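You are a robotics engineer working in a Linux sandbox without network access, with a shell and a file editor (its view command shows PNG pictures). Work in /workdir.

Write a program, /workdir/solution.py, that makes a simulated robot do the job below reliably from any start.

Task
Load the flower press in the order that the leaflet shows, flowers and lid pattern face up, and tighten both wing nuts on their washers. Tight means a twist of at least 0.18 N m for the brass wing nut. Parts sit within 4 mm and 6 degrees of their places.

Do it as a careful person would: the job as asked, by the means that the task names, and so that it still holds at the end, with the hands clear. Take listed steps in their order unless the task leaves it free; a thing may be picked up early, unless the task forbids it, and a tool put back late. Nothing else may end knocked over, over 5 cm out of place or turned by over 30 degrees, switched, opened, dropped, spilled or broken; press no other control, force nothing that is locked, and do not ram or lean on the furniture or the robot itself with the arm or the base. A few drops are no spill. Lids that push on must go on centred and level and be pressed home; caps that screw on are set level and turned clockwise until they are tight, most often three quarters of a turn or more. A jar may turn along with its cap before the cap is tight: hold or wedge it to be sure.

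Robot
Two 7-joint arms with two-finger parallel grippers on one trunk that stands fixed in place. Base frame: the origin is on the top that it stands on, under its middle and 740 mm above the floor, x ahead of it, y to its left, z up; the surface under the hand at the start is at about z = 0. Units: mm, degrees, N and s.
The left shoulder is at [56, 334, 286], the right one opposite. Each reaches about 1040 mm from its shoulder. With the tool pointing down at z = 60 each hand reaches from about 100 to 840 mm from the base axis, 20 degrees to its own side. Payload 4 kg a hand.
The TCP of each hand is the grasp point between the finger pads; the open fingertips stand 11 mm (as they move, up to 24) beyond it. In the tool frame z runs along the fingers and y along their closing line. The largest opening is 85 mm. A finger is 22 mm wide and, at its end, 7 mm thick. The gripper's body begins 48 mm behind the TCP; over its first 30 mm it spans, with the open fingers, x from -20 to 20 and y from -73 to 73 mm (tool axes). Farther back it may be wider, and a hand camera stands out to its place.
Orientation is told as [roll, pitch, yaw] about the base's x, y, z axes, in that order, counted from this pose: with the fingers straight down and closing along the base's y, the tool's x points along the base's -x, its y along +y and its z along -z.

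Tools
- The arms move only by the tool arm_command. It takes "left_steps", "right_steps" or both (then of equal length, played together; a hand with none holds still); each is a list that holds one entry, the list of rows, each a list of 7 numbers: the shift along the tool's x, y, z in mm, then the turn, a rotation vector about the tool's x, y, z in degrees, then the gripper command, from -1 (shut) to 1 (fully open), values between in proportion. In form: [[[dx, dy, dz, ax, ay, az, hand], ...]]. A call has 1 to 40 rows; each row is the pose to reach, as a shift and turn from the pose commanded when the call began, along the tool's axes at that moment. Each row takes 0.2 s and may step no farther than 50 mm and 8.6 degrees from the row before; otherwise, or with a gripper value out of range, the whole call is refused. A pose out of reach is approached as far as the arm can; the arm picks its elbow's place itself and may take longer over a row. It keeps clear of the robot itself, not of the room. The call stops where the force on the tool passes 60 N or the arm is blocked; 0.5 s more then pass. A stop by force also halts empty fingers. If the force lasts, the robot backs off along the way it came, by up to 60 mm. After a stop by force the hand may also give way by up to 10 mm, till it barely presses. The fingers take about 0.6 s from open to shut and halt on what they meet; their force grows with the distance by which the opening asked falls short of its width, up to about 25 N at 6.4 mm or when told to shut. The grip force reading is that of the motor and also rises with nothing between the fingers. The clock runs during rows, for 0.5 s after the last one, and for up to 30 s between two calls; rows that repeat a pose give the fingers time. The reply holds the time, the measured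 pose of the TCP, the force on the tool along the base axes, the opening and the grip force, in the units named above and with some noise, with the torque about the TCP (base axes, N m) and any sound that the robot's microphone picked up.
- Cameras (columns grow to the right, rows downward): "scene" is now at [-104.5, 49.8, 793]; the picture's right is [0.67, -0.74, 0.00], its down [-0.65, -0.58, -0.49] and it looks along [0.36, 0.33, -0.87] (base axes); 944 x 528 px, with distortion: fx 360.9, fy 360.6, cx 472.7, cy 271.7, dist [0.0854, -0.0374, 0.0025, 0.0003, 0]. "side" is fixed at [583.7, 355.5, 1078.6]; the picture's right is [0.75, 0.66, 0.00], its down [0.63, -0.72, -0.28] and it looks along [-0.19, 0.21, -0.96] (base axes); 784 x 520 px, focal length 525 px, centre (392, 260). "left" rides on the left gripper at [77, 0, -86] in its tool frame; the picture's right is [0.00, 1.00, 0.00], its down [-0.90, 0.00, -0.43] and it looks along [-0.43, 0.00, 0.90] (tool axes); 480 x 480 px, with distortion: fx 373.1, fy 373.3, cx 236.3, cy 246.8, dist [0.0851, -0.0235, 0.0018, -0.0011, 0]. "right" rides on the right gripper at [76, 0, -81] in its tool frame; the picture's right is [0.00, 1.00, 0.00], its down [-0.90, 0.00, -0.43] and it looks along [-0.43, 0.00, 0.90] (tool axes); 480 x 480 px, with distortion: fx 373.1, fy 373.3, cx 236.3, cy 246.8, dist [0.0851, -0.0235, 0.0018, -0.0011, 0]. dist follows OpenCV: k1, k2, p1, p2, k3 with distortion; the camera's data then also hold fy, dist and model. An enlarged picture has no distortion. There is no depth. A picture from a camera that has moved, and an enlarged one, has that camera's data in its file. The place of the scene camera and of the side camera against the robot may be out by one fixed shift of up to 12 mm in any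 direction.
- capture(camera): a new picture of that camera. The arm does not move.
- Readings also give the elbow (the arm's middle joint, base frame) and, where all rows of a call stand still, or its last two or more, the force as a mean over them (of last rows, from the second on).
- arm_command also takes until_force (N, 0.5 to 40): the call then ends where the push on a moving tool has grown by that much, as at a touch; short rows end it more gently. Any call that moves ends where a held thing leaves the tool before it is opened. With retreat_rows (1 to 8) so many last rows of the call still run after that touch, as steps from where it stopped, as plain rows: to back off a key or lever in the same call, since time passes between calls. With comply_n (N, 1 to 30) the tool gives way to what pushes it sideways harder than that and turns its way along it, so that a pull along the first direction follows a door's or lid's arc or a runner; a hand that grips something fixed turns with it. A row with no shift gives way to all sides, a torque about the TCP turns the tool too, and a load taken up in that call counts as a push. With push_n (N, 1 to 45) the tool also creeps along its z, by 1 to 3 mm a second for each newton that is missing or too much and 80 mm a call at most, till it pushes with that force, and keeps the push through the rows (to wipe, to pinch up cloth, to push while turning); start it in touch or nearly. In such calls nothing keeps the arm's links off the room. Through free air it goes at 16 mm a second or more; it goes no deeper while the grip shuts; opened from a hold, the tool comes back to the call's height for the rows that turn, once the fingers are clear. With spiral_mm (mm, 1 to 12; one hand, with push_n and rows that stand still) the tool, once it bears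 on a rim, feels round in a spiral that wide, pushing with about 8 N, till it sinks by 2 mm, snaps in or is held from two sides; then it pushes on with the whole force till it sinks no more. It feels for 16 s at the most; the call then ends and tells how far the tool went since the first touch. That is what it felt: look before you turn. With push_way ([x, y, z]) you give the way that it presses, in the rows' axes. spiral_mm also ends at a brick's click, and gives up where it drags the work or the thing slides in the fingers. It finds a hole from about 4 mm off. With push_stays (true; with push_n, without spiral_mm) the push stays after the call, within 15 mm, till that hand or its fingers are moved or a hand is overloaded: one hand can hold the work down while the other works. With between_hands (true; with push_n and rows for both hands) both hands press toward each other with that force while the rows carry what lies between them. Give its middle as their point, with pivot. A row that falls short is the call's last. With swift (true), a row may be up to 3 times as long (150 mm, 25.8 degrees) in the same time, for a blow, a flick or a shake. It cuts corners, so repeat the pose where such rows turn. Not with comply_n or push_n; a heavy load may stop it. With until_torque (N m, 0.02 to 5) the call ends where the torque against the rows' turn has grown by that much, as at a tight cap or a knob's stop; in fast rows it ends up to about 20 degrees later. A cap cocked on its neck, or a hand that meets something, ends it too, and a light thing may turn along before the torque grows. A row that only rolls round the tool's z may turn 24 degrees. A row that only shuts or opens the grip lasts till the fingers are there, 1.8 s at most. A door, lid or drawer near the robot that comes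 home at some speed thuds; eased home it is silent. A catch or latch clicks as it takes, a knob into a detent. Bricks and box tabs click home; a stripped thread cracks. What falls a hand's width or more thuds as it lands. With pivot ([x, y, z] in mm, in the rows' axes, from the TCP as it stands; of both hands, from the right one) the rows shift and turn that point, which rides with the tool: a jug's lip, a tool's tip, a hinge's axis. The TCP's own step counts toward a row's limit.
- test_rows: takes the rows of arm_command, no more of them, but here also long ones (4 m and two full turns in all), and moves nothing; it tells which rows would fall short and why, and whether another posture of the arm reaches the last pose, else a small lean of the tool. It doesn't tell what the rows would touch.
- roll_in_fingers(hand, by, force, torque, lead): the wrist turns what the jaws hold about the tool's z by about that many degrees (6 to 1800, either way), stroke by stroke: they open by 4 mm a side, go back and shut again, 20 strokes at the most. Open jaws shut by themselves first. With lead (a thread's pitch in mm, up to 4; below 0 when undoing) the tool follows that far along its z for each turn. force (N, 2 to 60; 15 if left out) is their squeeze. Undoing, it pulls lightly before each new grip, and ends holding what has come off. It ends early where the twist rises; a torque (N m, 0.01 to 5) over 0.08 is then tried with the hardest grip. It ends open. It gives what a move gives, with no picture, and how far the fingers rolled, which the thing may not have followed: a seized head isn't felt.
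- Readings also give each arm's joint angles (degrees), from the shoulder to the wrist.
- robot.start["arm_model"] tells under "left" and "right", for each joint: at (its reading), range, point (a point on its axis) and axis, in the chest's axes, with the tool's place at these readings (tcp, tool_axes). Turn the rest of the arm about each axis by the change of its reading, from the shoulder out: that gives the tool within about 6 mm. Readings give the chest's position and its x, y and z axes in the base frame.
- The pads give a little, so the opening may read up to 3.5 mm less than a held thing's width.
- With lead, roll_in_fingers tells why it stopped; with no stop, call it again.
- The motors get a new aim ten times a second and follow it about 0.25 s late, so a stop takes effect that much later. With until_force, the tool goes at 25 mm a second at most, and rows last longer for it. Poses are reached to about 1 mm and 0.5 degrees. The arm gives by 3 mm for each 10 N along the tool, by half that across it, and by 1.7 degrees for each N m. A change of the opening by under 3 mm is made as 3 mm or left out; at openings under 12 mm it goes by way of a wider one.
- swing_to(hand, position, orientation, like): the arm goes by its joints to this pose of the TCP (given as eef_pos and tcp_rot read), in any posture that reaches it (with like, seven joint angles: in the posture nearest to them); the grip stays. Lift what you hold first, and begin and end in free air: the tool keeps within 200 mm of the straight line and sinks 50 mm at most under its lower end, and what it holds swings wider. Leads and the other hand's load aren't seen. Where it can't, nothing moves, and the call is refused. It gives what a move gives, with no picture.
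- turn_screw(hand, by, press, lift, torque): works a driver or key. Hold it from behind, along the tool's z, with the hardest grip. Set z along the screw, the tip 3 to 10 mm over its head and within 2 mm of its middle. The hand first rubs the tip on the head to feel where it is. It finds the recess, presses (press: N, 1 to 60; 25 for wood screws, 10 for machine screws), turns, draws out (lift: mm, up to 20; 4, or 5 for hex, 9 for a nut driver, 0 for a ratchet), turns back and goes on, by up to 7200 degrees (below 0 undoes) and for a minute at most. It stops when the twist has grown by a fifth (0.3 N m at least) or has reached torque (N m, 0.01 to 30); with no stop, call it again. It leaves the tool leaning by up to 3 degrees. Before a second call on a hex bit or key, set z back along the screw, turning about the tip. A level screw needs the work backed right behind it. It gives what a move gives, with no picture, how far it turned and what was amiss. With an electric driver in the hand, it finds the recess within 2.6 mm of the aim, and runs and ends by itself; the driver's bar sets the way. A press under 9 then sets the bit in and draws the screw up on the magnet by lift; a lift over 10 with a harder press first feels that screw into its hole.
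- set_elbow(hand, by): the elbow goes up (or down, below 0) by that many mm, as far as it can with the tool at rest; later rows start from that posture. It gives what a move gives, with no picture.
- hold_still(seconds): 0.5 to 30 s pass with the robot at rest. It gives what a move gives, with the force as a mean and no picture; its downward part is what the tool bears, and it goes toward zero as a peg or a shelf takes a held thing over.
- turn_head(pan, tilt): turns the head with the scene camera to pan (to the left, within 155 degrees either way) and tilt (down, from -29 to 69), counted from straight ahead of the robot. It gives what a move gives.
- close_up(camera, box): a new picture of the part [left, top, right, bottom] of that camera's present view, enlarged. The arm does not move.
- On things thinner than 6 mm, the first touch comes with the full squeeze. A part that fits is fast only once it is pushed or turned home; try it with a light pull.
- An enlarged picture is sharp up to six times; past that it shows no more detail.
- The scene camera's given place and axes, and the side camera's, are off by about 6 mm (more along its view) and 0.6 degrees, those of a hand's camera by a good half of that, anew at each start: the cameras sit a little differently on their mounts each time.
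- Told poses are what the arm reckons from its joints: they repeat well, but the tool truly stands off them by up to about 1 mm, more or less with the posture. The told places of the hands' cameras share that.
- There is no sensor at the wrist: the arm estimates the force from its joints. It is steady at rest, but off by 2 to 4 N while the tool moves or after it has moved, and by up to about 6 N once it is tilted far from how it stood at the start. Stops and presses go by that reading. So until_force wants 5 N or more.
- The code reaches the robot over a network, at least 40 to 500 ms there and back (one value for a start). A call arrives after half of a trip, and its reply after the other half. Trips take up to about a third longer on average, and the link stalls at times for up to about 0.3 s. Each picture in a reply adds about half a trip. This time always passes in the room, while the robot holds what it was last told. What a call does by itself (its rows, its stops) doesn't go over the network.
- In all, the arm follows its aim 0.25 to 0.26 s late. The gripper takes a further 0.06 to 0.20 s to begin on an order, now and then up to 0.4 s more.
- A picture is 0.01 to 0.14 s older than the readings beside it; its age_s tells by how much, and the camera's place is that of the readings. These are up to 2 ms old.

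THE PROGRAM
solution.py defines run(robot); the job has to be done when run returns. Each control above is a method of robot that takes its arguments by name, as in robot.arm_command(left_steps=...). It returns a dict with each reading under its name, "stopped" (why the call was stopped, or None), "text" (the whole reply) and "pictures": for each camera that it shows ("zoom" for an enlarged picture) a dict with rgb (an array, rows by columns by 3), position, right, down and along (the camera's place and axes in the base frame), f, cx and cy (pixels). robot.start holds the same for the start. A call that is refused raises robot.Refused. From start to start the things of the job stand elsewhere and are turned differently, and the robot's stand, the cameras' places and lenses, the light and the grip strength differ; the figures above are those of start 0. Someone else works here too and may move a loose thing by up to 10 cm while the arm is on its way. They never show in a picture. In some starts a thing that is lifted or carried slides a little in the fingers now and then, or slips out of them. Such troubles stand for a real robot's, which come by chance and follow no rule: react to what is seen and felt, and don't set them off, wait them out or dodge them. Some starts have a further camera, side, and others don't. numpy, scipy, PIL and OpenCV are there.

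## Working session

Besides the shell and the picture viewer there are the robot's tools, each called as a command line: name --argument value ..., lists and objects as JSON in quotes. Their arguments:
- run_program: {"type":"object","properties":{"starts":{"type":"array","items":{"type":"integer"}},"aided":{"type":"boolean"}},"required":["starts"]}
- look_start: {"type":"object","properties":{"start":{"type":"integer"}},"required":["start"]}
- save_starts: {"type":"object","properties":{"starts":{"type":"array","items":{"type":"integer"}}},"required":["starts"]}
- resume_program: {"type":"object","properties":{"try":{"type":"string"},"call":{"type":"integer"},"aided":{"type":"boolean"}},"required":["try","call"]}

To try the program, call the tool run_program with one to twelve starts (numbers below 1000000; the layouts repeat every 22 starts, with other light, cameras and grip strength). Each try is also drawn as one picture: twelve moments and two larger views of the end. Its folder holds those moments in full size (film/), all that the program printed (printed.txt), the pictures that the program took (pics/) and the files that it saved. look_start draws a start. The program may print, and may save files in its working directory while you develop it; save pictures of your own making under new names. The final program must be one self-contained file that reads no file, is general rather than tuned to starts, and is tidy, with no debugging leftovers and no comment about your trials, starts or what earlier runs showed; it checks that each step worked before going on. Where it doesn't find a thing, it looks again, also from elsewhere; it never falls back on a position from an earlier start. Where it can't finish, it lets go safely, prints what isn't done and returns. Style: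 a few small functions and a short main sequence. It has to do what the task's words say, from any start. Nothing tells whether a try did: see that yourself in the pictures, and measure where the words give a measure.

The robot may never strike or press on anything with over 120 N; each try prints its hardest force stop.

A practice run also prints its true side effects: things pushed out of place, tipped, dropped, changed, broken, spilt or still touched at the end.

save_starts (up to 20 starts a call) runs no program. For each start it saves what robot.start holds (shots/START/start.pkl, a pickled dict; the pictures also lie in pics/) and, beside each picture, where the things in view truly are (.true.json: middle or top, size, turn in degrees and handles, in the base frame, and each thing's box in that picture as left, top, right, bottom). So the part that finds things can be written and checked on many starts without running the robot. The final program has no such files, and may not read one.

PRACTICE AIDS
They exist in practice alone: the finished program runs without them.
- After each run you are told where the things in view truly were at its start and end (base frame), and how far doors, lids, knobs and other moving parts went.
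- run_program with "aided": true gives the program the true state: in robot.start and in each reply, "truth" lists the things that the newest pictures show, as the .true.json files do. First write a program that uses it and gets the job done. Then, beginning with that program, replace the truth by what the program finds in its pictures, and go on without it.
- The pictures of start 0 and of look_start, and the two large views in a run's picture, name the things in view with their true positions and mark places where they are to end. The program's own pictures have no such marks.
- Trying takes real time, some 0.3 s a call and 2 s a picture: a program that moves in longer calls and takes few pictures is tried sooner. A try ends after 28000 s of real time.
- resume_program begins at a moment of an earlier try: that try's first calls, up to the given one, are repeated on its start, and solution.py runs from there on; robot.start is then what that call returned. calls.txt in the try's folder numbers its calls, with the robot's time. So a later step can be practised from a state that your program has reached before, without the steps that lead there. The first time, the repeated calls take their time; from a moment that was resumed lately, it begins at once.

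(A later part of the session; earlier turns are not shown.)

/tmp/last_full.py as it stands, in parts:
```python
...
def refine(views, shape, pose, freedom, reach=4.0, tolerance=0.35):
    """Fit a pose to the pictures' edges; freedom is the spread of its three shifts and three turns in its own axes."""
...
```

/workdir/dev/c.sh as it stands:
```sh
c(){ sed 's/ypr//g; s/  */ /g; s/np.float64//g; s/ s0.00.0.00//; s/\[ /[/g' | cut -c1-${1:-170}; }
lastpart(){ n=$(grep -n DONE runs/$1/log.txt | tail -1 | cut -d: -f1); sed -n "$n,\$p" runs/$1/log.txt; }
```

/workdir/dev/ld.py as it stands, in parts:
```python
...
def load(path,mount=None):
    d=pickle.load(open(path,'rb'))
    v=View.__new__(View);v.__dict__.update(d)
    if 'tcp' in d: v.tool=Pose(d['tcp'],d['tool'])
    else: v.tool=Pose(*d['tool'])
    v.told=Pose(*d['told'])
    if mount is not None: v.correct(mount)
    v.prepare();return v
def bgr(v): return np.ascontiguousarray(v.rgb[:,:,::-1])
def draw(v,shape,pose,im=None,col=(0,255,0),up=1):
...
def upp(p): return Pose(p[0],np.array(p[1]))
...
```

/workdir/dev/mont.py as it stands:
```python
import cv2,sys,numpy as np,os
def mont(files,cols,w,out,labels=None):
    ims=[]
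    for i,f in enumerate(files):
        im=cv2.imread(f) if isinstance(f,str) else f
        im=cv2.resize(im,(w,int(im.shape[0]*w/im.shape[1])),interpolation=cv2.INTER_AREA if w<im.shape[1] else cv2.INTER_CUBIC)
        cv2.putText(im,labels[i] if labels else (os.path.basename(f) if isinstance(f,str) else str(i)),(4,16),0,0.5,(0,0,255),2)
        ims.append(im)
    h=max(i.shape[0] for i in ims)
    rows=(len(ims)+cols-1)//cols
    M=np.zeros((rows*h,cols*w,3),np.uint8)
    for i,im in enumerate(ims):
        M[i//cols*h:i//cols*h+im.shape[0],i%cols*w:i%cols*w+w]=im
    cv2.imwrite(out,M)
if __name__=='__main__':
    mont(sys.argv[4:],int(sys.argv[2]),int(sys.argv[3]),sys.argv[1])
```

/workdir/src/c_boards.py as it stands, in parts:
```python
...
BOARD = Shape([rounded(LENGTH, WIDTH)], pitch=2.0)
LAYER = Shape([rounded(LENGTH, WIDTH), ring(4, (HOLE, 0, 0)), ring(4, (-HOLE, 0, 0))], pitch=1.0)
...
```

```bash
cd /workdir; cat src/h_nuts.py
```

```text
# Standing a wing nut up and setting it on its bolt

def settled(bench, view, nut):
    """The nut's pose slid along the line of sight until it rests on the surface that it is nearest to."""
    low = nut.at(NUT_CORNERS)[:, 2].min()
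    drop = min((level - low for level in (0, DECK, bench.press.place[2] + bench.top)), key=abs)
    return Pose(view.slid(nut.place, nut.place[2] + drop), nut.axes) if abs(drop) < 3 else nut


def measure_nut(bench, nut):
    """The loose nut near this pose, seen from where the hand is."""
    close = close_look(bench, nut.at(NUT_MIDDLE), 32)
    seen = nut_in(close, nut.at(NUT_MIDDLE), 12, nut)
    log('nut', ps(seen))
    if seen.support < 0.8:
        save(close, 'nutbad', guess=_pl(nut))
    expect(seen.support > 0.6, 'the nut is not where it was')
    return settled(bench, close, seen if seen.axes[:, 0] @ nut.axes[:, 0] > 0 else seen.turned(UP * 180))


def close_in(bench, nut, grip_for):
    """Hover a little way behind the grip for a nut, and measure the nut until both agree."""
    for _ in range(3):
        grip = grip_for(nut)
        expect(bench.hand.ease(grip) > -3, 'the nut is out of reach as it lies')
        bench.hand.travel(grip @ HOVER)
        nut = measure_nut(bench, nut)
        change = grip.inverse() @ grip_for(nut)
        if norm(change.place) < 6 and norm(turn_of(change.axes)) < 8:
            return nut
        expect(norm(turn_of(change.axes)) < 30, 'the nut does not lie as it did')
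    raise Trouble('the nut does not keep still')


def top_grip(nut, twist, lean, shift):
    """A grip from above, turned by this much from the line of the wings; also the width and the depth that it takes."""
    corners, yaw = nut.at(NUT_CORNERS), nut.yaw + 90 + twist
    across = corners @ spin(yaw)[:, 1]
    middle = (corners[across < across.min() + 1].mean(0) + corners[across > across.max() - 1].mean(0)) / 2
    height = max(corners[:, 2].min() + 0.5 + abs(lean) / 5, middle[2] - 8)
    tips = Pose([*middle[:2], height], attitude(yaw, lean)) + spin(yaw)[:, 0] * shift
    return tips @ Pose([0, 0, -finger_length(np.ptp(across))]), np.ptp(across), middle[2] - height


def best_top_grip(bench, nut, twists):
    """The worth, twist, lean and shift of the plainest grip that clears the press, has the nut in sight and has not failed."""
    def worth(twist, lean, shift):
        grip, width, _ = top_grip(nut, twist, lean, shift)
        return grip_worth(bench, grip, width, nut.at(NUT_MIDDLE), 1) - abs(wrap(twist, 180)) / 3.5 - abs(lean) / 2 - abs(shift) / 2

    return max((worth(twist, lean, shift), twist, lean, shift) for twist in twists for lean in (0, 12, -12) for shift in (0, 5, -5))


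def take_from_above(bench, nut, twists):
    worth, *choice = best_top_grip(bench, nut, twists)
    if worth < CRAMPED and bench.make_room(nut.at(NUT_CORNERS)):
        worth, *choice = best_top_grip(bench, nut, twists)
    log('twist', np.round(choice), round(worth), round(bench.clearance(nut.at(NUT_CORNERS))))
    bench.hand.grip(top_grip(nut, *choice)[1] + 10)
    nut = close_in(bench, nut, lambda nut: top_grip(nut, *choice)[0])
    grip, width, depth = top_grip(nut, *choice)
    bench.pinch(nut, NUT_CORNERS, grip, width, depth - 1)


def leaning_grip(nut):
    """The grip on a lying nut's wing tips from which the hand can stand it up."""
    corner = Pose(nut.at(UP * 14.5), attitude(bearing(nut.axes[:, 2]), 50)).lifted_to(nut.at(NUT_CORNERS)[:, 2].min() + 1)
    return corner @ Pose([11, 0, -finger_length(SPAN)])


def over_lid(bench, end, axes):
    """The tool's pose with these axes that holds the nut just over the middle of the lid, a little towards one end."""
    nut = Pose([0, 0, 0], axes) @ bench.held
    fingertips = block([-11, 11], [0], [finger_length(bench.hand.gap)]) @ axes.T
    low = np.vstack([nut.at(NUT_CORNERS), fingertips])[:, 2].min()
    return Pose(bench.press.at([15 * end, 0, bench.top + 0.6 - low]) - nut.at(NUT_MIDDLE) * [1, 1, 0], axes)


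def set_down(bench, pose):
    """Lower the held nut to the lid, let it go and draw back; tell how it was laid and how it lies."""
    hand = bench.hand
    hand.travel(pose + UP * 20)
    hand.feel(hand.trimmed(pose), 6)
    say(hand, 'set down')
    expect(bench.holds(), 'the nut has slipped out of the fingers')
    laid = hand.now @ bench.held
    bench.release(SPAN + 11)
    hand.move(hand.aim @ Pose([0, 0, -45]), step=15)
    return laid, measure_nut(bench, laid)


def lay_on_lid(bench, end, nut):
    """Bring a nut to the lid: upright, or lying with its wings level and to a side from which the hand can lean in."""
    def worth(pose):
        laid = pose @ bench.held
        grips = [leaning_grip(Pose(laid.place, spin(play) @ laid.axes)) for play in (-20, 20) if laid.tilt > 45]
        return min(bench.merit(grip) for grip in grips + [pose]) + sum(bench.hand.ease(grip) for grip in grips) / 100

    for _ in range(4):
        take_from_above(bench, nut, [*range(0, 360, 30), *(bench.press.yaw - nut.yaw + np.arange(0, 360, 90))])
        lean = angles_of(bench.hand.aim.axes)[1]
        held = Pose(UP, attitude(0, lean)) @ bench.held
        lean -= np.copysign(np.clip(held.tilt - 92, 0, 30), held.axes[0, 2]) * (bench.hand.gap > SPAN - 2)
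        bench.find_press()
        laid, nut = set_down(bench, max((over_lid(bench, end, attitude(yaw, lean)) for yaw in range(0, 360, 10)), key=worth))
        if nut.tilt < 15 or nut.tilt < 104 and nut.axes[:, 2] @ laid.axes[:, 2] > 0.93:
            return nut
    raise Trouble('the nut does not lie as it is laid')


def stand_up(bench, end, nut):
    """Take a nut that lies on the lid with the hand leaning one way, and set it down with the hand leaning the other."""
    nut = close_in(bench, nut, leaning_grip)
    bench.pinch(nut, NUT_CORNERS, leaning_grip(nut), SPAN, 2.5)
    check_part(bench, NUT)
    yaw, lean, _ = angles_of(bench.hand.aim.axes)
    lean = max(lean - (bench.hand.aim @ bench.held).tilt + 10, -40)
    poses = (over_lid(bench, end, attitude(yaw + k, lean)) for k in sorted(range(-180, 180, 15), key=abs))
    _, nut = set_down(bench, max(poses, key=bench.merit))
    expect(nut.tilt < 15, 'the nut did not stay upright')
    return nut


def fit_nut(bench, end):
    """Find a wing nut, get it upright and set it on a bolt."""
    if bench.left_at is not None and nut_on(bench, end):
        return
    nut, _ = find_part(bench, end, brass_spots, nut_in, NUT_MIDDLE, 36)
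    nut = lay_on_lid(bench, end, nut)
    take_from_above(bench, stand_up(bench, end, nut) if nut.tilt > 45 else nut, (0, 180))
    check_part(bench, NUT)
    expect((bench.hand.aim @ bench.held).tilt < 15, 'the nut did not stay upright')
    put_on_bolt(bench, end, NUT, LEAD_IN - 0.4)
    expect(nut_on(bench, end), 'the nut does not stand on the bolt')


def nut_on(bench, end):
    """The nut that stands on this bolt, or None."""
    view = bench.find_press()
    guess = bench.bolt(end, BOLT_TOP - LEAD_IN - 3)
    nut = nut_in(bench.hand.enlarge(view, guess.at(NUT_MIDDLE), 28), guess.at(NUT_MIDDLE), 6)
    log('NUT ON?', ps(nut), nut.place - guess.place)
    return nut if nut.support > 0.6 and nut.tilt < 8 and nut.gap_to(guess) < 3 and nut.place[2] < BOLT_TOP - 2 else None


# Tightening

PUSH, TIGHT, LEAST_TIGHT = 40.0, 0.36, 0.22


def on_wings(nut, turned=0.0, depth=-1.5, lean=(0, 0, 0)):
    """The tool's pose with the wings between the fingertips, which are aimed this far under the top of the hub."""
    hub = Pose(nut.place + UP * (HUB_HEIGHT - depth), turn(lean) @ attitude(nut.yaw - turned))
    return hub @ Pose([0, 0, -finger_length(4)])


def reach_over(bench, end):
    """Measure the nut on a bolt from close by, and bring the open fingers round it with half a turn to go."""
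    hand, nut = bench.hand, nut_on(bench, end)
    expect(nut, 'there is no nut on the bolt')
    flip = max((0, 180), key=lambda flip: min(hand.ease(on_wings(nut, flip + turned)) for turned in range(0, 181, 15)))
    nut = nut.turned(UP * flip)
    hand.grip(SPAN + 11)
    hand.travel(on_wings(nut) + UP * 45)
    nut = refine([close_look(bench, nut.at(NUT_MIDDLE), 26)], NUT, nut, (2, 2, 2, 2, 2, 4), 2.5, 0.25)
    log('over', ps(nut))
    expect(nut.support > 0.6, 'the nut is not where it was')
    nut = Pose(nut.place, spin(nut.yaw))
    hand.sink(on_wings(nut))
    return nut


def shut_on_wings(hand):
    hand.grip(0)
    expect(2 < hand.gap < 6, 'the fingers have not shut on the wings')


def let_go_of_wings(hand, nut, turned):
    """Take the weight off before opening, and open wide before rising."""
    hand.move(on_wings(nut, turned, 1), step=6)
    hand.grip(SPAN + 11)


def swing_back(hand, nut):
    """Go back by half a turn with the fingers open; tell the nut's pose one stroke further down."""
    nut, turned = nut + UP * -PITCH / 2, wrap(nut.yaw - angles_of(hand.aim.axes)[0] - 90) + 90
    hand.play([on_wings(nut, angle) for angle in (*np.linspace(turned, 0, 9), 0)])
    return nut


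def free_stroke(hand, nut):
    """Half a turn of a nut that runs freely, under a light push that keeps the press still."""
    shut_on_wings(hand)
    hand.play([on_wings(nut, turned, 5.5) for turned in (0, *np.linspace(0, 180, 9), 180)])
    say(hand, 'free')
    let_go_of_wings(hand, nut, 180)


def follow_press(bench, end, nut):
    """Look past the fingers at the lid, to see how far the press has turned along with the nut; tell its yaw."""
    view, lid = bench.hand.look(), Pose(UP)
    pivot = Pose(nut.place, bench.press.axes).lifted_to(bench.press.place[2] + bench.top)
    for angle in (0, -3, -6, -10, -14, -19):
        if lid.support < 0.9:
            fit = refine([view], LID, pivot.turned(UP * angle) @ Pose([-end * HOLE, 0, 0]), (1, 1, 0, 0, 0, 2), 2.5, 0.8)
            lid = max(lid, fit, key=lambda pose: pose.support)
    log('   lid', round(wrap(lid.yaw - pivot.yaw), 1), round(lid.support, 2), round(lid.seen, 2))
    if lid.support > 0.78:
        bench.press = lid + UP * -bench.top
    return bench.press.yaw


def net_twist(twists):
    """The last readings of the twist, less what they were while the nut ran freely."""
    return np.mean(([0, 0] + twists)[-3:]) - np.clip(np.median([0, 0] + twists[:-7]), -0.2, 0.12)


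def firm_stroke(bench, end, nut, twists):
    """Up to half a turn in small steps, noting the twist; tell whether the nut is tight.

    The hand bears down hard and leans towards the far end of the press, so that the table's friction holds it."""
    hand, give, lean = bench.hand, np.zeros(3), bench.press.axes[:, 1] * -3 * end
    yaw = follow_press(bench, end, nut)
    shut_on_wings(hand)
    try:
        for turned in [0] * 5 + list(range(10, 181, 10)):
            give += (hand.force - UP * PUSH) / [3, 3, 4] * (0.3 if turned else 1)
            expect(not hand.move(on_wings(nut, turned, 0, lean) + give, step=4), 'the hand was stopped on the nut')
            twists += [hand.torque[2]] if turned else []
            log('  firm', turned, hand.force, hand.torque[2], give, hand.gap, round(wrap(angles_of(hand.now.axes)[0] - nut.yaw + turned), 1))
            if net_twist(twists) > TIGHT:
                return True
            if turned and turned % 20 == 0 and abs(wrap(follow_press(bench, end, nut) - yaw)) > 6:
                expect(net_twist(twists) > LEAST_TIGHT, 'the press turns along before the nut is tight')
                return True
        return False
    finally:
        hand.move(on_wings(nut, turned - 10, 0, lean) + give)
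        let_go_of_wings(hand, nut, turned - 10)


def tighten_nut(bench, end, twists):
    """Run a nut down its bolt and tighten it on its washer."""
    hand, nut = bench.hand, reach_over(bench, end)
    seat = bench.press.place[2] + bench.top + WASHER_THICKNESS
    while min(nut.place[2], BOLT_TOP - LEAD_IN) > seat + 1.7 * PITCH:
        free_stroke(hand, nut)
        follow_press(bench, end, nut)
        nut = swing_back(hand, nut)
    ck(bench, f'rundown{end}')
    for _ in range(7):
        if firm_stroke(bench, end, nut, twists):
            nut = nut_on(bench, end)
            expect(nut and nut.place[2] < seat + 2, 'the nut does not sit down on its washer')
            bench.posts[end] = SPAN / 2 + 2, seat + 20
            return print(f'A wing nut is tight at {net_twist(twists):.2f} N m.')
        nut = swing_back(hand, nut)
    raise Trouble('the nut does not get tight')
```

```bash
cd /workdir; . dev/c.sh; cat dev/t62.py; cat dev/ld.py; lastpart 042_start10 | grep -v " board\|^held" | c 130 | head -40; ls runs/042_start{4,6,10}/*.pkl | wc -l; ls runs/042_start10/ | tr '\n' ' '
```

```text
exec(open('dev/ld.py').read())
from multiprocessing import Pool
def one(fs):
    vs=[load(f) for f in fs]; v=vs[0]; P=upp(v.press); t=time.time()
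    rough=sum((leaning_boards(w,v.spot) for w in vs[:2]),[]); t1=time.time()-t
    out=layers_in(vs[:2],rough)
    ims=[]
    for w in vs[:2]:
        im=draw(w,BOARD,None)
        for k,b in out: im=draw(w,LAYER,b,im,(0,255,0) if k==v.kind else (0,0,255))
        ims.append(im)
    return f'{fs[0][5:22]} {v.kind} {len(rough)} {t1:.0f}s {time.time()-t:.0f}s '+' | '.join(f'{k} {(P.inverse()@p).place.round()} t{p.tilt:.0f} s{p.support:.2f}' for k,p in out),ims
fs=sorted(glob.glob('runs/03[679]_*/v*fallen.pkl')+glob.glob('runs/040_*/v*fallen.pkl')); groups=[];last=None
for f in fs:
    d=pickle.load(open(f,'rb')); key=(f[:18],tuple(d['spot'].round(1)))
    if key==last: groups[-1].append(f)
    else: groups.append([f])
    last=key
groups=[g for g in groups if len(g)>1 and norm(pickle.load(open(g[0],'rb'))['eye']-pickle.load(open(g[1],'rb'))['eye'])>60]
print(len(groups)); ims=[]
for r,i in Pool(2).map(one,groups[-8:]): print(r); ims+=i
mont(ims,6,270,'view/a.png')
import sys,glob,pickle,numpy as np,cv2,os,time
sys.path.insert(0,'/workdir/dev')
from mont import mont
np.set_printoptions(precision=2,suppress=True,linewidth=200)
for _f in sorted(glob.glob('/workdir/src/*.py')): exec(compile(open(_f).read(),_f,'exec'))
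def log(*a): print(*a)
def load(path,mount=None):
    d=pickle.load(open(path,'rb'))
    v=View.__new__(View);v.__dict__.update(d)
    if 'tcp' in d: v.tool=Pose(d['tcp'],d['tool'])
    else: v.tool=Pose(*d['tool'])
    v.told=Pose(*d['told'])
    if mount is not None: v.correct(mount)
    v.prepare();return v
def bgr(v): return np.ascontiguousarray(v.rgb[:,:,::-1])
def draw(v,shape,pose,im=None,col=(0,255,0),up=1):
    if im is None:
        im=bgr(v);im[v.clear==0]=im[v.clear==0]//4*3+np.array([0,0,40],np.uint8)
        im=cv2.resize(im,None,fx=up,fy=up,interpolation=cv2.INTER_CUBIC)
    if pose is not None:
        pts,_=shape.edges(v,pose)
        for u in ((v.project(pose.at(pts))+.5)*up-.5).round().astype(int):
            if 0<=u[0]<im.shape[1] and 0<=u[1]<im.shape[0]: im[u[1],u[0]]=col
    return im
def ps(p): return f'{p.place} ypr{angles_of(p.axes@DOWNWARD)} s{p.support:.2f}/{p.seen:.2f}'
import json
def ckd(run,name): return eval(open(f'/workdir/runs/{run}/ck_{name}.txt').read())
def upp(p): return Pose(p[0],np.array(p[1]))
def pic(run,name,gap,d):
    j=json.load(open(f'/workdir/runs/{run}/pics/{name}.json')); j['rgb']=cv2.imread(f'/workdir/runs/{run}/pics/{name}.png')[:,:,::-1].copy()
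    class H: pass
    h=H();h.gap=gap;h.camera=upp(d['camera']);h.mount=np.array(d['mount']);h.now=camera_pose(j)@h.camera.inverse()
    return View(j,h)
def _pl(p): return None
DONE load layer 7 (card) 827.8
layer lid [648.53 421.88 23.51] [4.21 -1.09 0.27] s0.64/1.00 card (0, 180, 0)
TROUBLE the lid layer is not where it was 835.6 None
layer lid [647.86 431.17 22.49] [4.29 -0.16 0.09] s1.00/1.00 lid (0, 180, 0)
850s at grip [647.2 431.8 31. ] [-175.6 0.1 -0.1] err [-0.3 0.7 -0.24] gap 68.0 F [-0.4 0.6 -1.7] T [-0.01 -0.05 0.07] q [-22 58 -
852s gripped [647.3 431.9 31.4] [-175.6 0.1 -0.1] err [-0.2 0.8 0.16] gap 54.0 F [-0.4 0.5 -1.7] T [0. -0.02 0.05] q [-22 58 -25 7
INJECT 8 [416.6, 465.4, 138.3]
TROUBLE the part has slipped out of the fingers 859.9 injected: the held thing left the tool
fallen None None 0 4
TROUBLE not all that is needed can be seen 976.5 None
fallen None None 0 4
TROUBLE not all that is needed can be seen 1100.2 None
fallen None None 0 4
TROUBLE not all that is needed can be seen 1216.4 None
fallen None None 0 4
TROUBLE not all that is needed can be seen 1339.2 None
fallen None None 0 4
TROUBLE not all that is needed can be seen 1457.9 None
fallen None None 0 4
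TROUBLE not all that is needed can be seen 1581.4 None
fallen None None 0 4
TROUBLE not all that is needed can be seen 1696.9 None
146
calls.txt ck_left10.txt ck_left11.txt ck_left12.txt ck_left13.txt ck_left14.txt ck_left7.txt ck_left8.txt ck_left9.txt film film.png log.txt pics printed.txt solution.py v001_fallen.pkl v002_fallen.pkl v003_layerbad.pkl v004_fallen.pkl v005_fallen.pkl v006_fallen.pkl v007_fallen.pkl v008_fallen.pkl v009_fallen.pkl v010_fallen.pkl v011_fallen.pkl v012_fallen.pkl v013_fallen.pkl v014_fallen.pkl v015_fallen.pkl v016_fallen.pkl v017_fallen.pkl v018_fallen.pkl v019_fallen.pkl v020_layerbad.pkl v021_fallen.pkl v022_fallen.pkl v023_fallen.pkl v024_fallen.pkl v025_fallen.pkl v026_fallen.pkl v027_fallen.pkl v028_fallen.pkl v029_fallen.pkl v030_fallen.pkl v031_fallen.pkl v032_fallen.pkl v033_fallen.pkl v034_fallen.pkl v035_fallen.pkl v036_fallen.pkl v037_fallen.pkl v038_fallen.pkl v039_fallen.pkl v040_fallen.pkl v041_fallen.pkl v042_fallen.pkl v043_fallen.pkl v044_fallen.pkl v045_fallen.pkl v046_fallen.pkl v047_fallen.pkl v048_fallen.pkl 
```

```bash
cd /workdir; cat > dev/t63.py <<'E'
exec(open('dev/ld.py').read())
fs=[f'runs/042_start10/v0{k}_fallen.pkl' for k in (21,22,23,24)]
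ims=[bgr(load(f)) for f in fs]
for f in fs: v=load(f); print(v.kind,v.spot,v.n)
mont(ims,4,400,'view/a.png')
E
python dev/t63.py
```

```text
lid [416.64 466.17  20.  ] 1
lid [416.64 466.17  20.  ] 2
lid [416.64 466.17  20.  ] 3
lid [416.64 466.17  20.  ] 4
```

View /workdir/view/a.png

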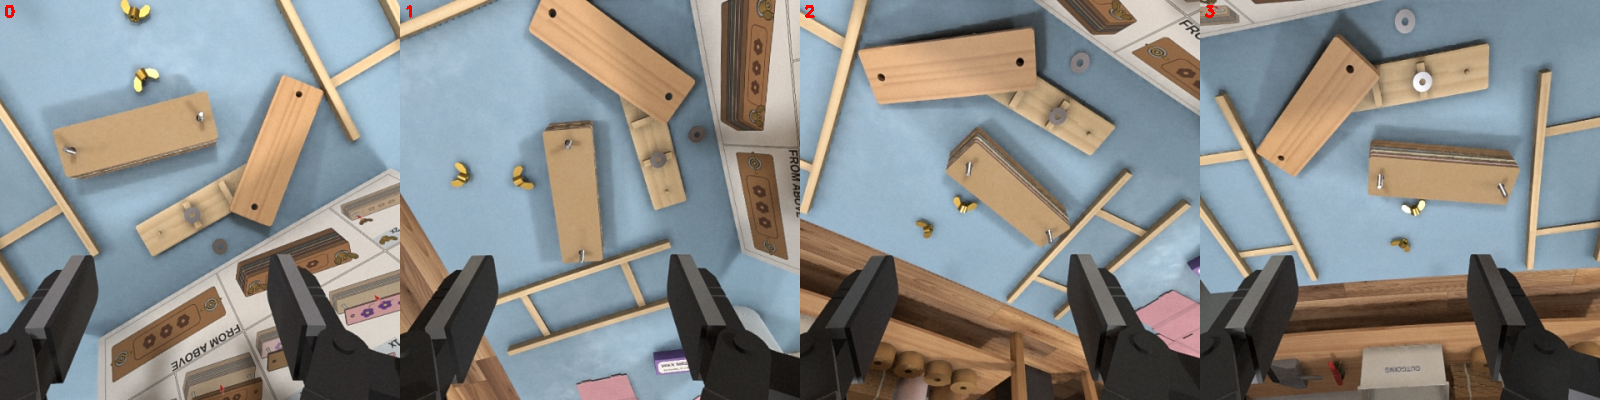

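```bash
cd /workdir; . dev/c.sh; lastpart 042_start6 | grep -v " board\|^held\|^bolts\|^top" | c 110 | head -24; ls runs/042_start6/ | grep pkl | head -12 | tr '\n' ' '; echo; lastpart 042_start4 | grep -v " board\|^held\|^bolts\|^top" | c 110 | head -24;  ls runs/042_start4/ | grep pkl | head -20 | tr '\n' ' '
```

```text
DONE find the press 47.4
layer card [649.74 488.19 16.74] [177.83 0.46 0.22] s0.99/1.00 card (0, 0, 0)
66s at grip [649.7 488.1 30.1] [178. 0. -0.2] err [-0.28 -0.11 -0.64] gap 68.4 F [0.8 0.3 0.4] T [0.02 0.11 -0
68s gripped [650. 488.3 30.8] [178. -0.2 0.2] err [0.02 0.09 0.06] gap 54.0 F [0.7 0.4 0.7] T [0.09 0.16 -0.09
INJECT 3 [553.6, 530.7, 124.7]
TROUBLE the part has slipped out of the fingers 74.2 injected: the held thing left the tool
fallen [-3.34 -40.43 37.12] [0.25 0.77 -59.75] 0.73 2 2
cramp 18.5 0 True
room [25. 43.3 0. ] 37 0 43
118s on bolt [341.4 544.5 80.3] [-154.6 0.2 -0.1] err [0.64 -0.11 0.19] gap 5.8 F [-0.2 0.3 0.8] T [0.03 -0.01
121s dragged [345.1 594.4 79.9] [-154.6 0.2 0. ] err [0.41 -0.06 -0.21] gap 5.8 F [-0.7 -0.9 1. ] T [0.05 -0.0
fallen [1.26 -18.42 38.5 ] [0.02 -0.1 70.96] 0.76 1 2
cramp 19.6 0 True
shove [-99.73 -45.67 34.97] [90.02 -30. 180. ] [65. 0.03 0. ]
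158s behind it [331.2 542.8 34.5] [-73.9 29.7 -0.1] err [0.27 -0.35 -0.59] gap 0.0 F [-0.7 2.1 2.3] T [-0.46 -
162s shoved [393.9 561.1 34.7] [-73.9 29.7 -0.2] err [0.5 -0.04 -0.39] gap 0.0 F [-0.9 1.1 1.1] T [-0.22 -0.08
fallen [-1.71 -14.37 38.89] [0.1 -0.37 62.64] 0.74 1 2
cramp 17.7 1 False
shove [99.33 -41.41 36.52] [-89.9 30. -180. ] [-65. -0.11 0. ]
197s behind it [521.8 602.1 35.4] [105.8 -29.8 0.2] err [0.8 -0.15 -0.59] gap 0.0 F [-1.1 1.6 1.9] T [-0.41 -0
202s shoved [460.1 584. 35.7] [105.8 -29.8 0.1] err [1.54 -0.18 -0.29] gap 0.0 F [0.5 2. 2.3] T [-0.34 0.05 0.
fallen [4.13 12.76 37.73] [-0.03 0.09 -58.1 ] 0.74 1 3
cramp 11.2 1 False
shove [-96.86 40.02 36.82] [89.97 30. 180. ] [65. -0.03 0. ]
v001_fallen.pkl v002_fallen.pkl v003_tipbad.pkl v004_fallen.pkl v005_fallen.pkl v006_fallen.pkl v007_fallen.pkl v008_fallen.pkl v009_fallen.pkl v010_fallen.pkl v011_fallen.pkl v012_fallen.pkl 
DONE find the press 41.3
layer card [611.83 670.34 17.04] [5.07 -0.75 -0.02] s0.96/1.00 card (0, 180, 0)
58s at grip [611.5 670.4 31. ] [-174.9 0.2 0.2] err [-0.13 -0.29 -0.44] gap 68.3 F [-0.1 0.4 -1.9] T [-0.06 0.
60s gripped [611.6 670.4 31.4] [-174.9 0.2 0.2] err [-0.03 -0.29 -0.04] gap 54.1 F [0.1 0.3 -1.9] T [-0.05 0.0
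INJECT 0 [411.7, 462.6, 139.1]
TROUBLE the part has slipped out of the fingers 69.4 injected: the held thing left the tool
fallen [-0.42 27.26 20.89] [-96.4 0.9 0.36] 0.86 1 2
cramp 2.1 0 False
layer card [412.44 459.49 24.35] [80.23 1.51 9.98] s0.86/1.00 card (-6, 180, 0)
104s at grip [414.9 460.9 40. ] [-98.7 -7.1 -10.3] err [-0.27 -0.56 0.23] gap 68.3 F [-0.9 -1.8 -1.3] T [0.24 
TROUBLE the part has slipped out of the fingers 105.2 stopped in row 1 (left hand): the held thing left the to
fallen [16.18 -3.02 14.46] [-0.59 -0.93 -4.67] 0.67 2 2
cramp 9.9 1 True
shove [-84.82 -1.97 30.3 ] [89.41 0. 180. ] [65. -0.67 0. ]
144s behind it [497.7 484.4 43.8] [86.2 0.3 0. ] err [-0.5 -0.2 0.4] gap 0.0 F [-1. 1.6 -1.4] T [-0.08 -0.22 0
147s shoved [466.4 487.1 46.9] [86.1 0.2 0.1] err [0. 0. 0.] gap 0.0 F [0.7 -0.9 -1.8] T [0.13 -0.03 -0.04] q 
fallen [64.06 24.27 19.3 ] [-94.89 0.13 1.18] 0.8 2 2
cramp -11.9 1 False
layer card [346.96 467.99 20.38] [81.82 0.57 -0.38] s0.90/1.00 card (6, 0, -20)
181s at grip [344.3 449.5 35.1] [82.1 6. 0. ] err [0.82 -0.46 -0.03] gap 68.3 F [-0.8 -1.7 -1.6] T [0.2 -0.28 
183s gripped [344.5 449.6 35.4] [82.1 5.9 0. ] err [1.02 -0.36 0.27] gap 54.1 F [-1. -1.7 -1.3] T [0.19 -0.31 
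TROUBLE the press is not where it was 186.9 None
fallen [63.87 22.65 19.73] [-94.44 0.08 0.04] 0.87 3 2
cramp -13.1 1 False
v001_fallen.pkl v002_fallen.pkl v003_fallen.pkl v004_fallen.pkl v005_fallen.pkl v006_fallen.pkl v007_tipbad.pkl v008_tipbad.pkl v009_tipbad.pkl v010_tipbad.pkl v011_fallen.pkl v012_fallen.pkl v013_tipbad.pkl v014_tipbad.pkl v015_tipbad.pkl v016_tipbad.pkl v017_tipbad.pkl v018_tipbad.pkl v019_fallen.pkl v020_fallen.pkl 
```

```bash
cd /workdir; cat > dev/t63.py <<'E'
exec(open('dev/ld.py').read())
fs=sys.argv[1:]
ims=[]
for f in fs:
    v=load(glob.glob('runs/'+f+'*.pkl')[0]); im=draw(v,BOARD,None)
    for b in getattr(v,'boards',[]): im=draw(v,LAYER,upp(b),im)
    ims.append(im)
mont(ims,4,400,'view/a.png')
E
python dev/t63.py 042_start6/v00{1,2,4,5} 042_start4/v00{1,2,3,4}
```

```text
(no output)
```

View /workdir/view/a.png

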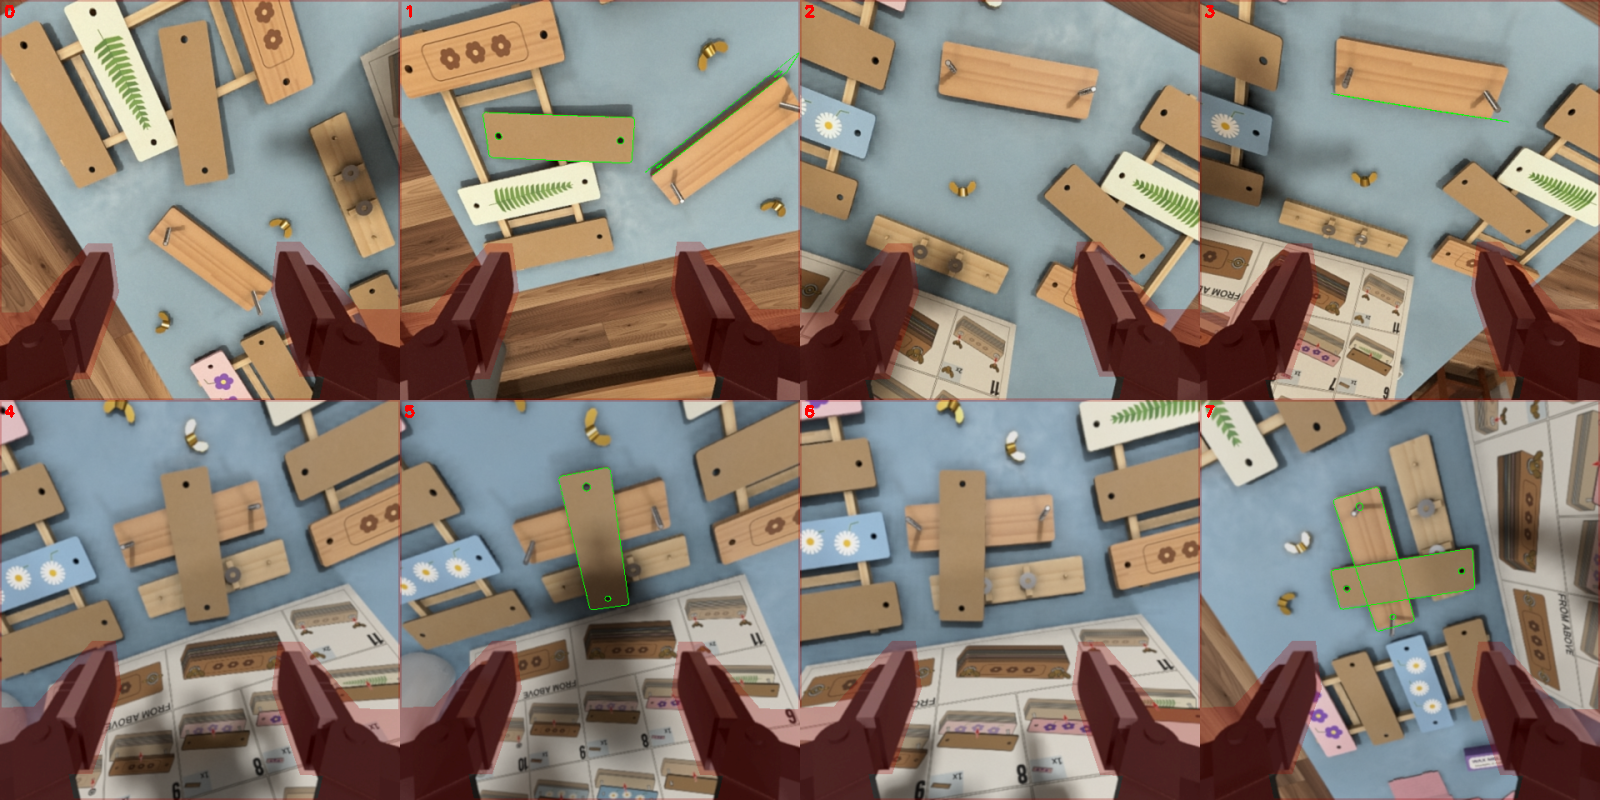

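```bash
cd /workdir; cat > dev/t64.py <<'E'
exec(open('dev/ld.py').read())
fs=sorted(glob.glob('runs/042_*/v*fallen.pkl')); last=None; n=0
for f in fs:
    d=pickle.load(open(f,'rb'))
    if d['n']>1:
        for b in d['boards']:
            p=upp(b)
            if p.tilt>25:
                cs=[round(float(p.axes[:,2]@(e-p.place)/norm(e-p.place)),2) for e in (last['eye'],d['eye'])]
                n+=1
                if n%4==0 or 'start6' not in f: print(f[9:22],round(p.tilt),cs,end=' | ')
    last=d
E
python dev/t64.py
```

```text
start10/v008_ 65 [-0.0, -0.14] | start14/v006_ 57 [0.29, -0.0] | start14/v016_ 52 [0.28, -0.0] | start3/v002_f 54 [0.51, 0.37] | start6/v010_f 58 [0.01, 0.41] | start6/v015_f 64 [0.23, -0.0] | start6/v019_f 67 [0.4, 0.0] | start6/v028_f 67 [0.0, 0.13] | start6/v030_f 56 [0.23, 0.23] | start6/v035_f 71 [-0.29, -0.29] | start6/v038_f 62 [0.13, 0.13] | start6/v041_f 65 [0.14, 0.14] | start6/v043_f 64 [0.13, 0.13] | start6/v045_f 66 [0.24, 0.24] | start6/v047_f 67 [0.11, 0.11] | start6/v051_f 54 [0.0, 0.12] | start9/v008_f 69 [0.6, 0.58] | start9/v021_f 70 [-0.0, 0.24] | 
```

```bash
cd /workdir; python dev/t63.py 042_start3/v002 042_start9/v008 042_start14/v006 042_start10/v008
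```

```text
(no output)
```

View /workdir/view/a.png

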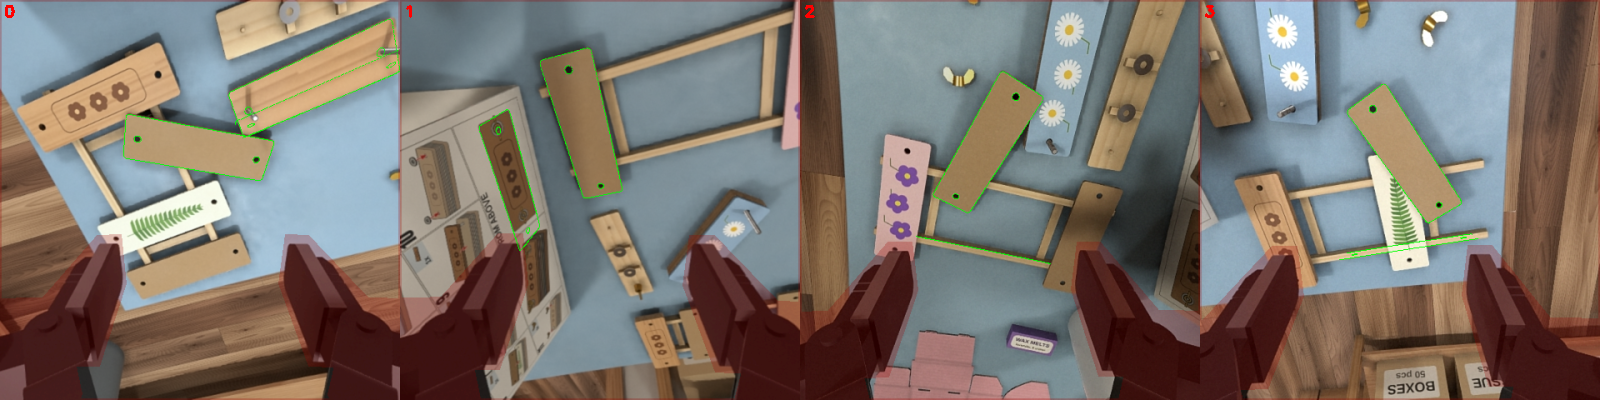

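```bash
cd /workdir; cp -r src old/src_ctx10a; cat > dev/t64.py <<'E'
exec(open('dev/ld.py').read())
fs=sorted(glob.glob('runs/042_*/v*fallen.pkl')); last=None; n=0
for f in fs:
    d=pickle.load(open(f,'rb'))
    if d['n']>1:
        for b in d['boards']:
            p=upp(b)
            cs=[round(float(p.axes[:,2]@(e-p.place)/norm(e-p.place)),2) for e in (last[1]['eye'],d['eye'])]
            if p.tilt>25 and min(cs)>0.2:
                vs=[load(last[0]),load(f)]
                print(f[9:22],round(p.tilt),cs,round(refine(vs,BOARD,p,(1,1,1,1,1,1),1.5,.7).support,2),end=' | ')
    last=f,d
E
python dev/t64.py
```

```text
start3/v002_f 54 [0.51, 0.37] 0.78 | start6/v030_f 56 [0.22, 0.22] 0.77 | start6/v030_f 56 [0.23, 0.23] 0.8 | start6/v035_f 57 [0.23, 0.23] 0.76 | start6/v041_f 65 [0.25, 0.25] 0.74 | start6/v041_f 64 [0.26, 0.26] 0.77 | start6/v043_f 38 [0.94, 0.94] 0.88 | start6/v045_f 67 [0.24, 0.24] 0.79 | start6/v045_f 66 [0.24, 0.24] 0.75 | start9/v008_f 69 [0.6, 0.58] 0.78 | 
```

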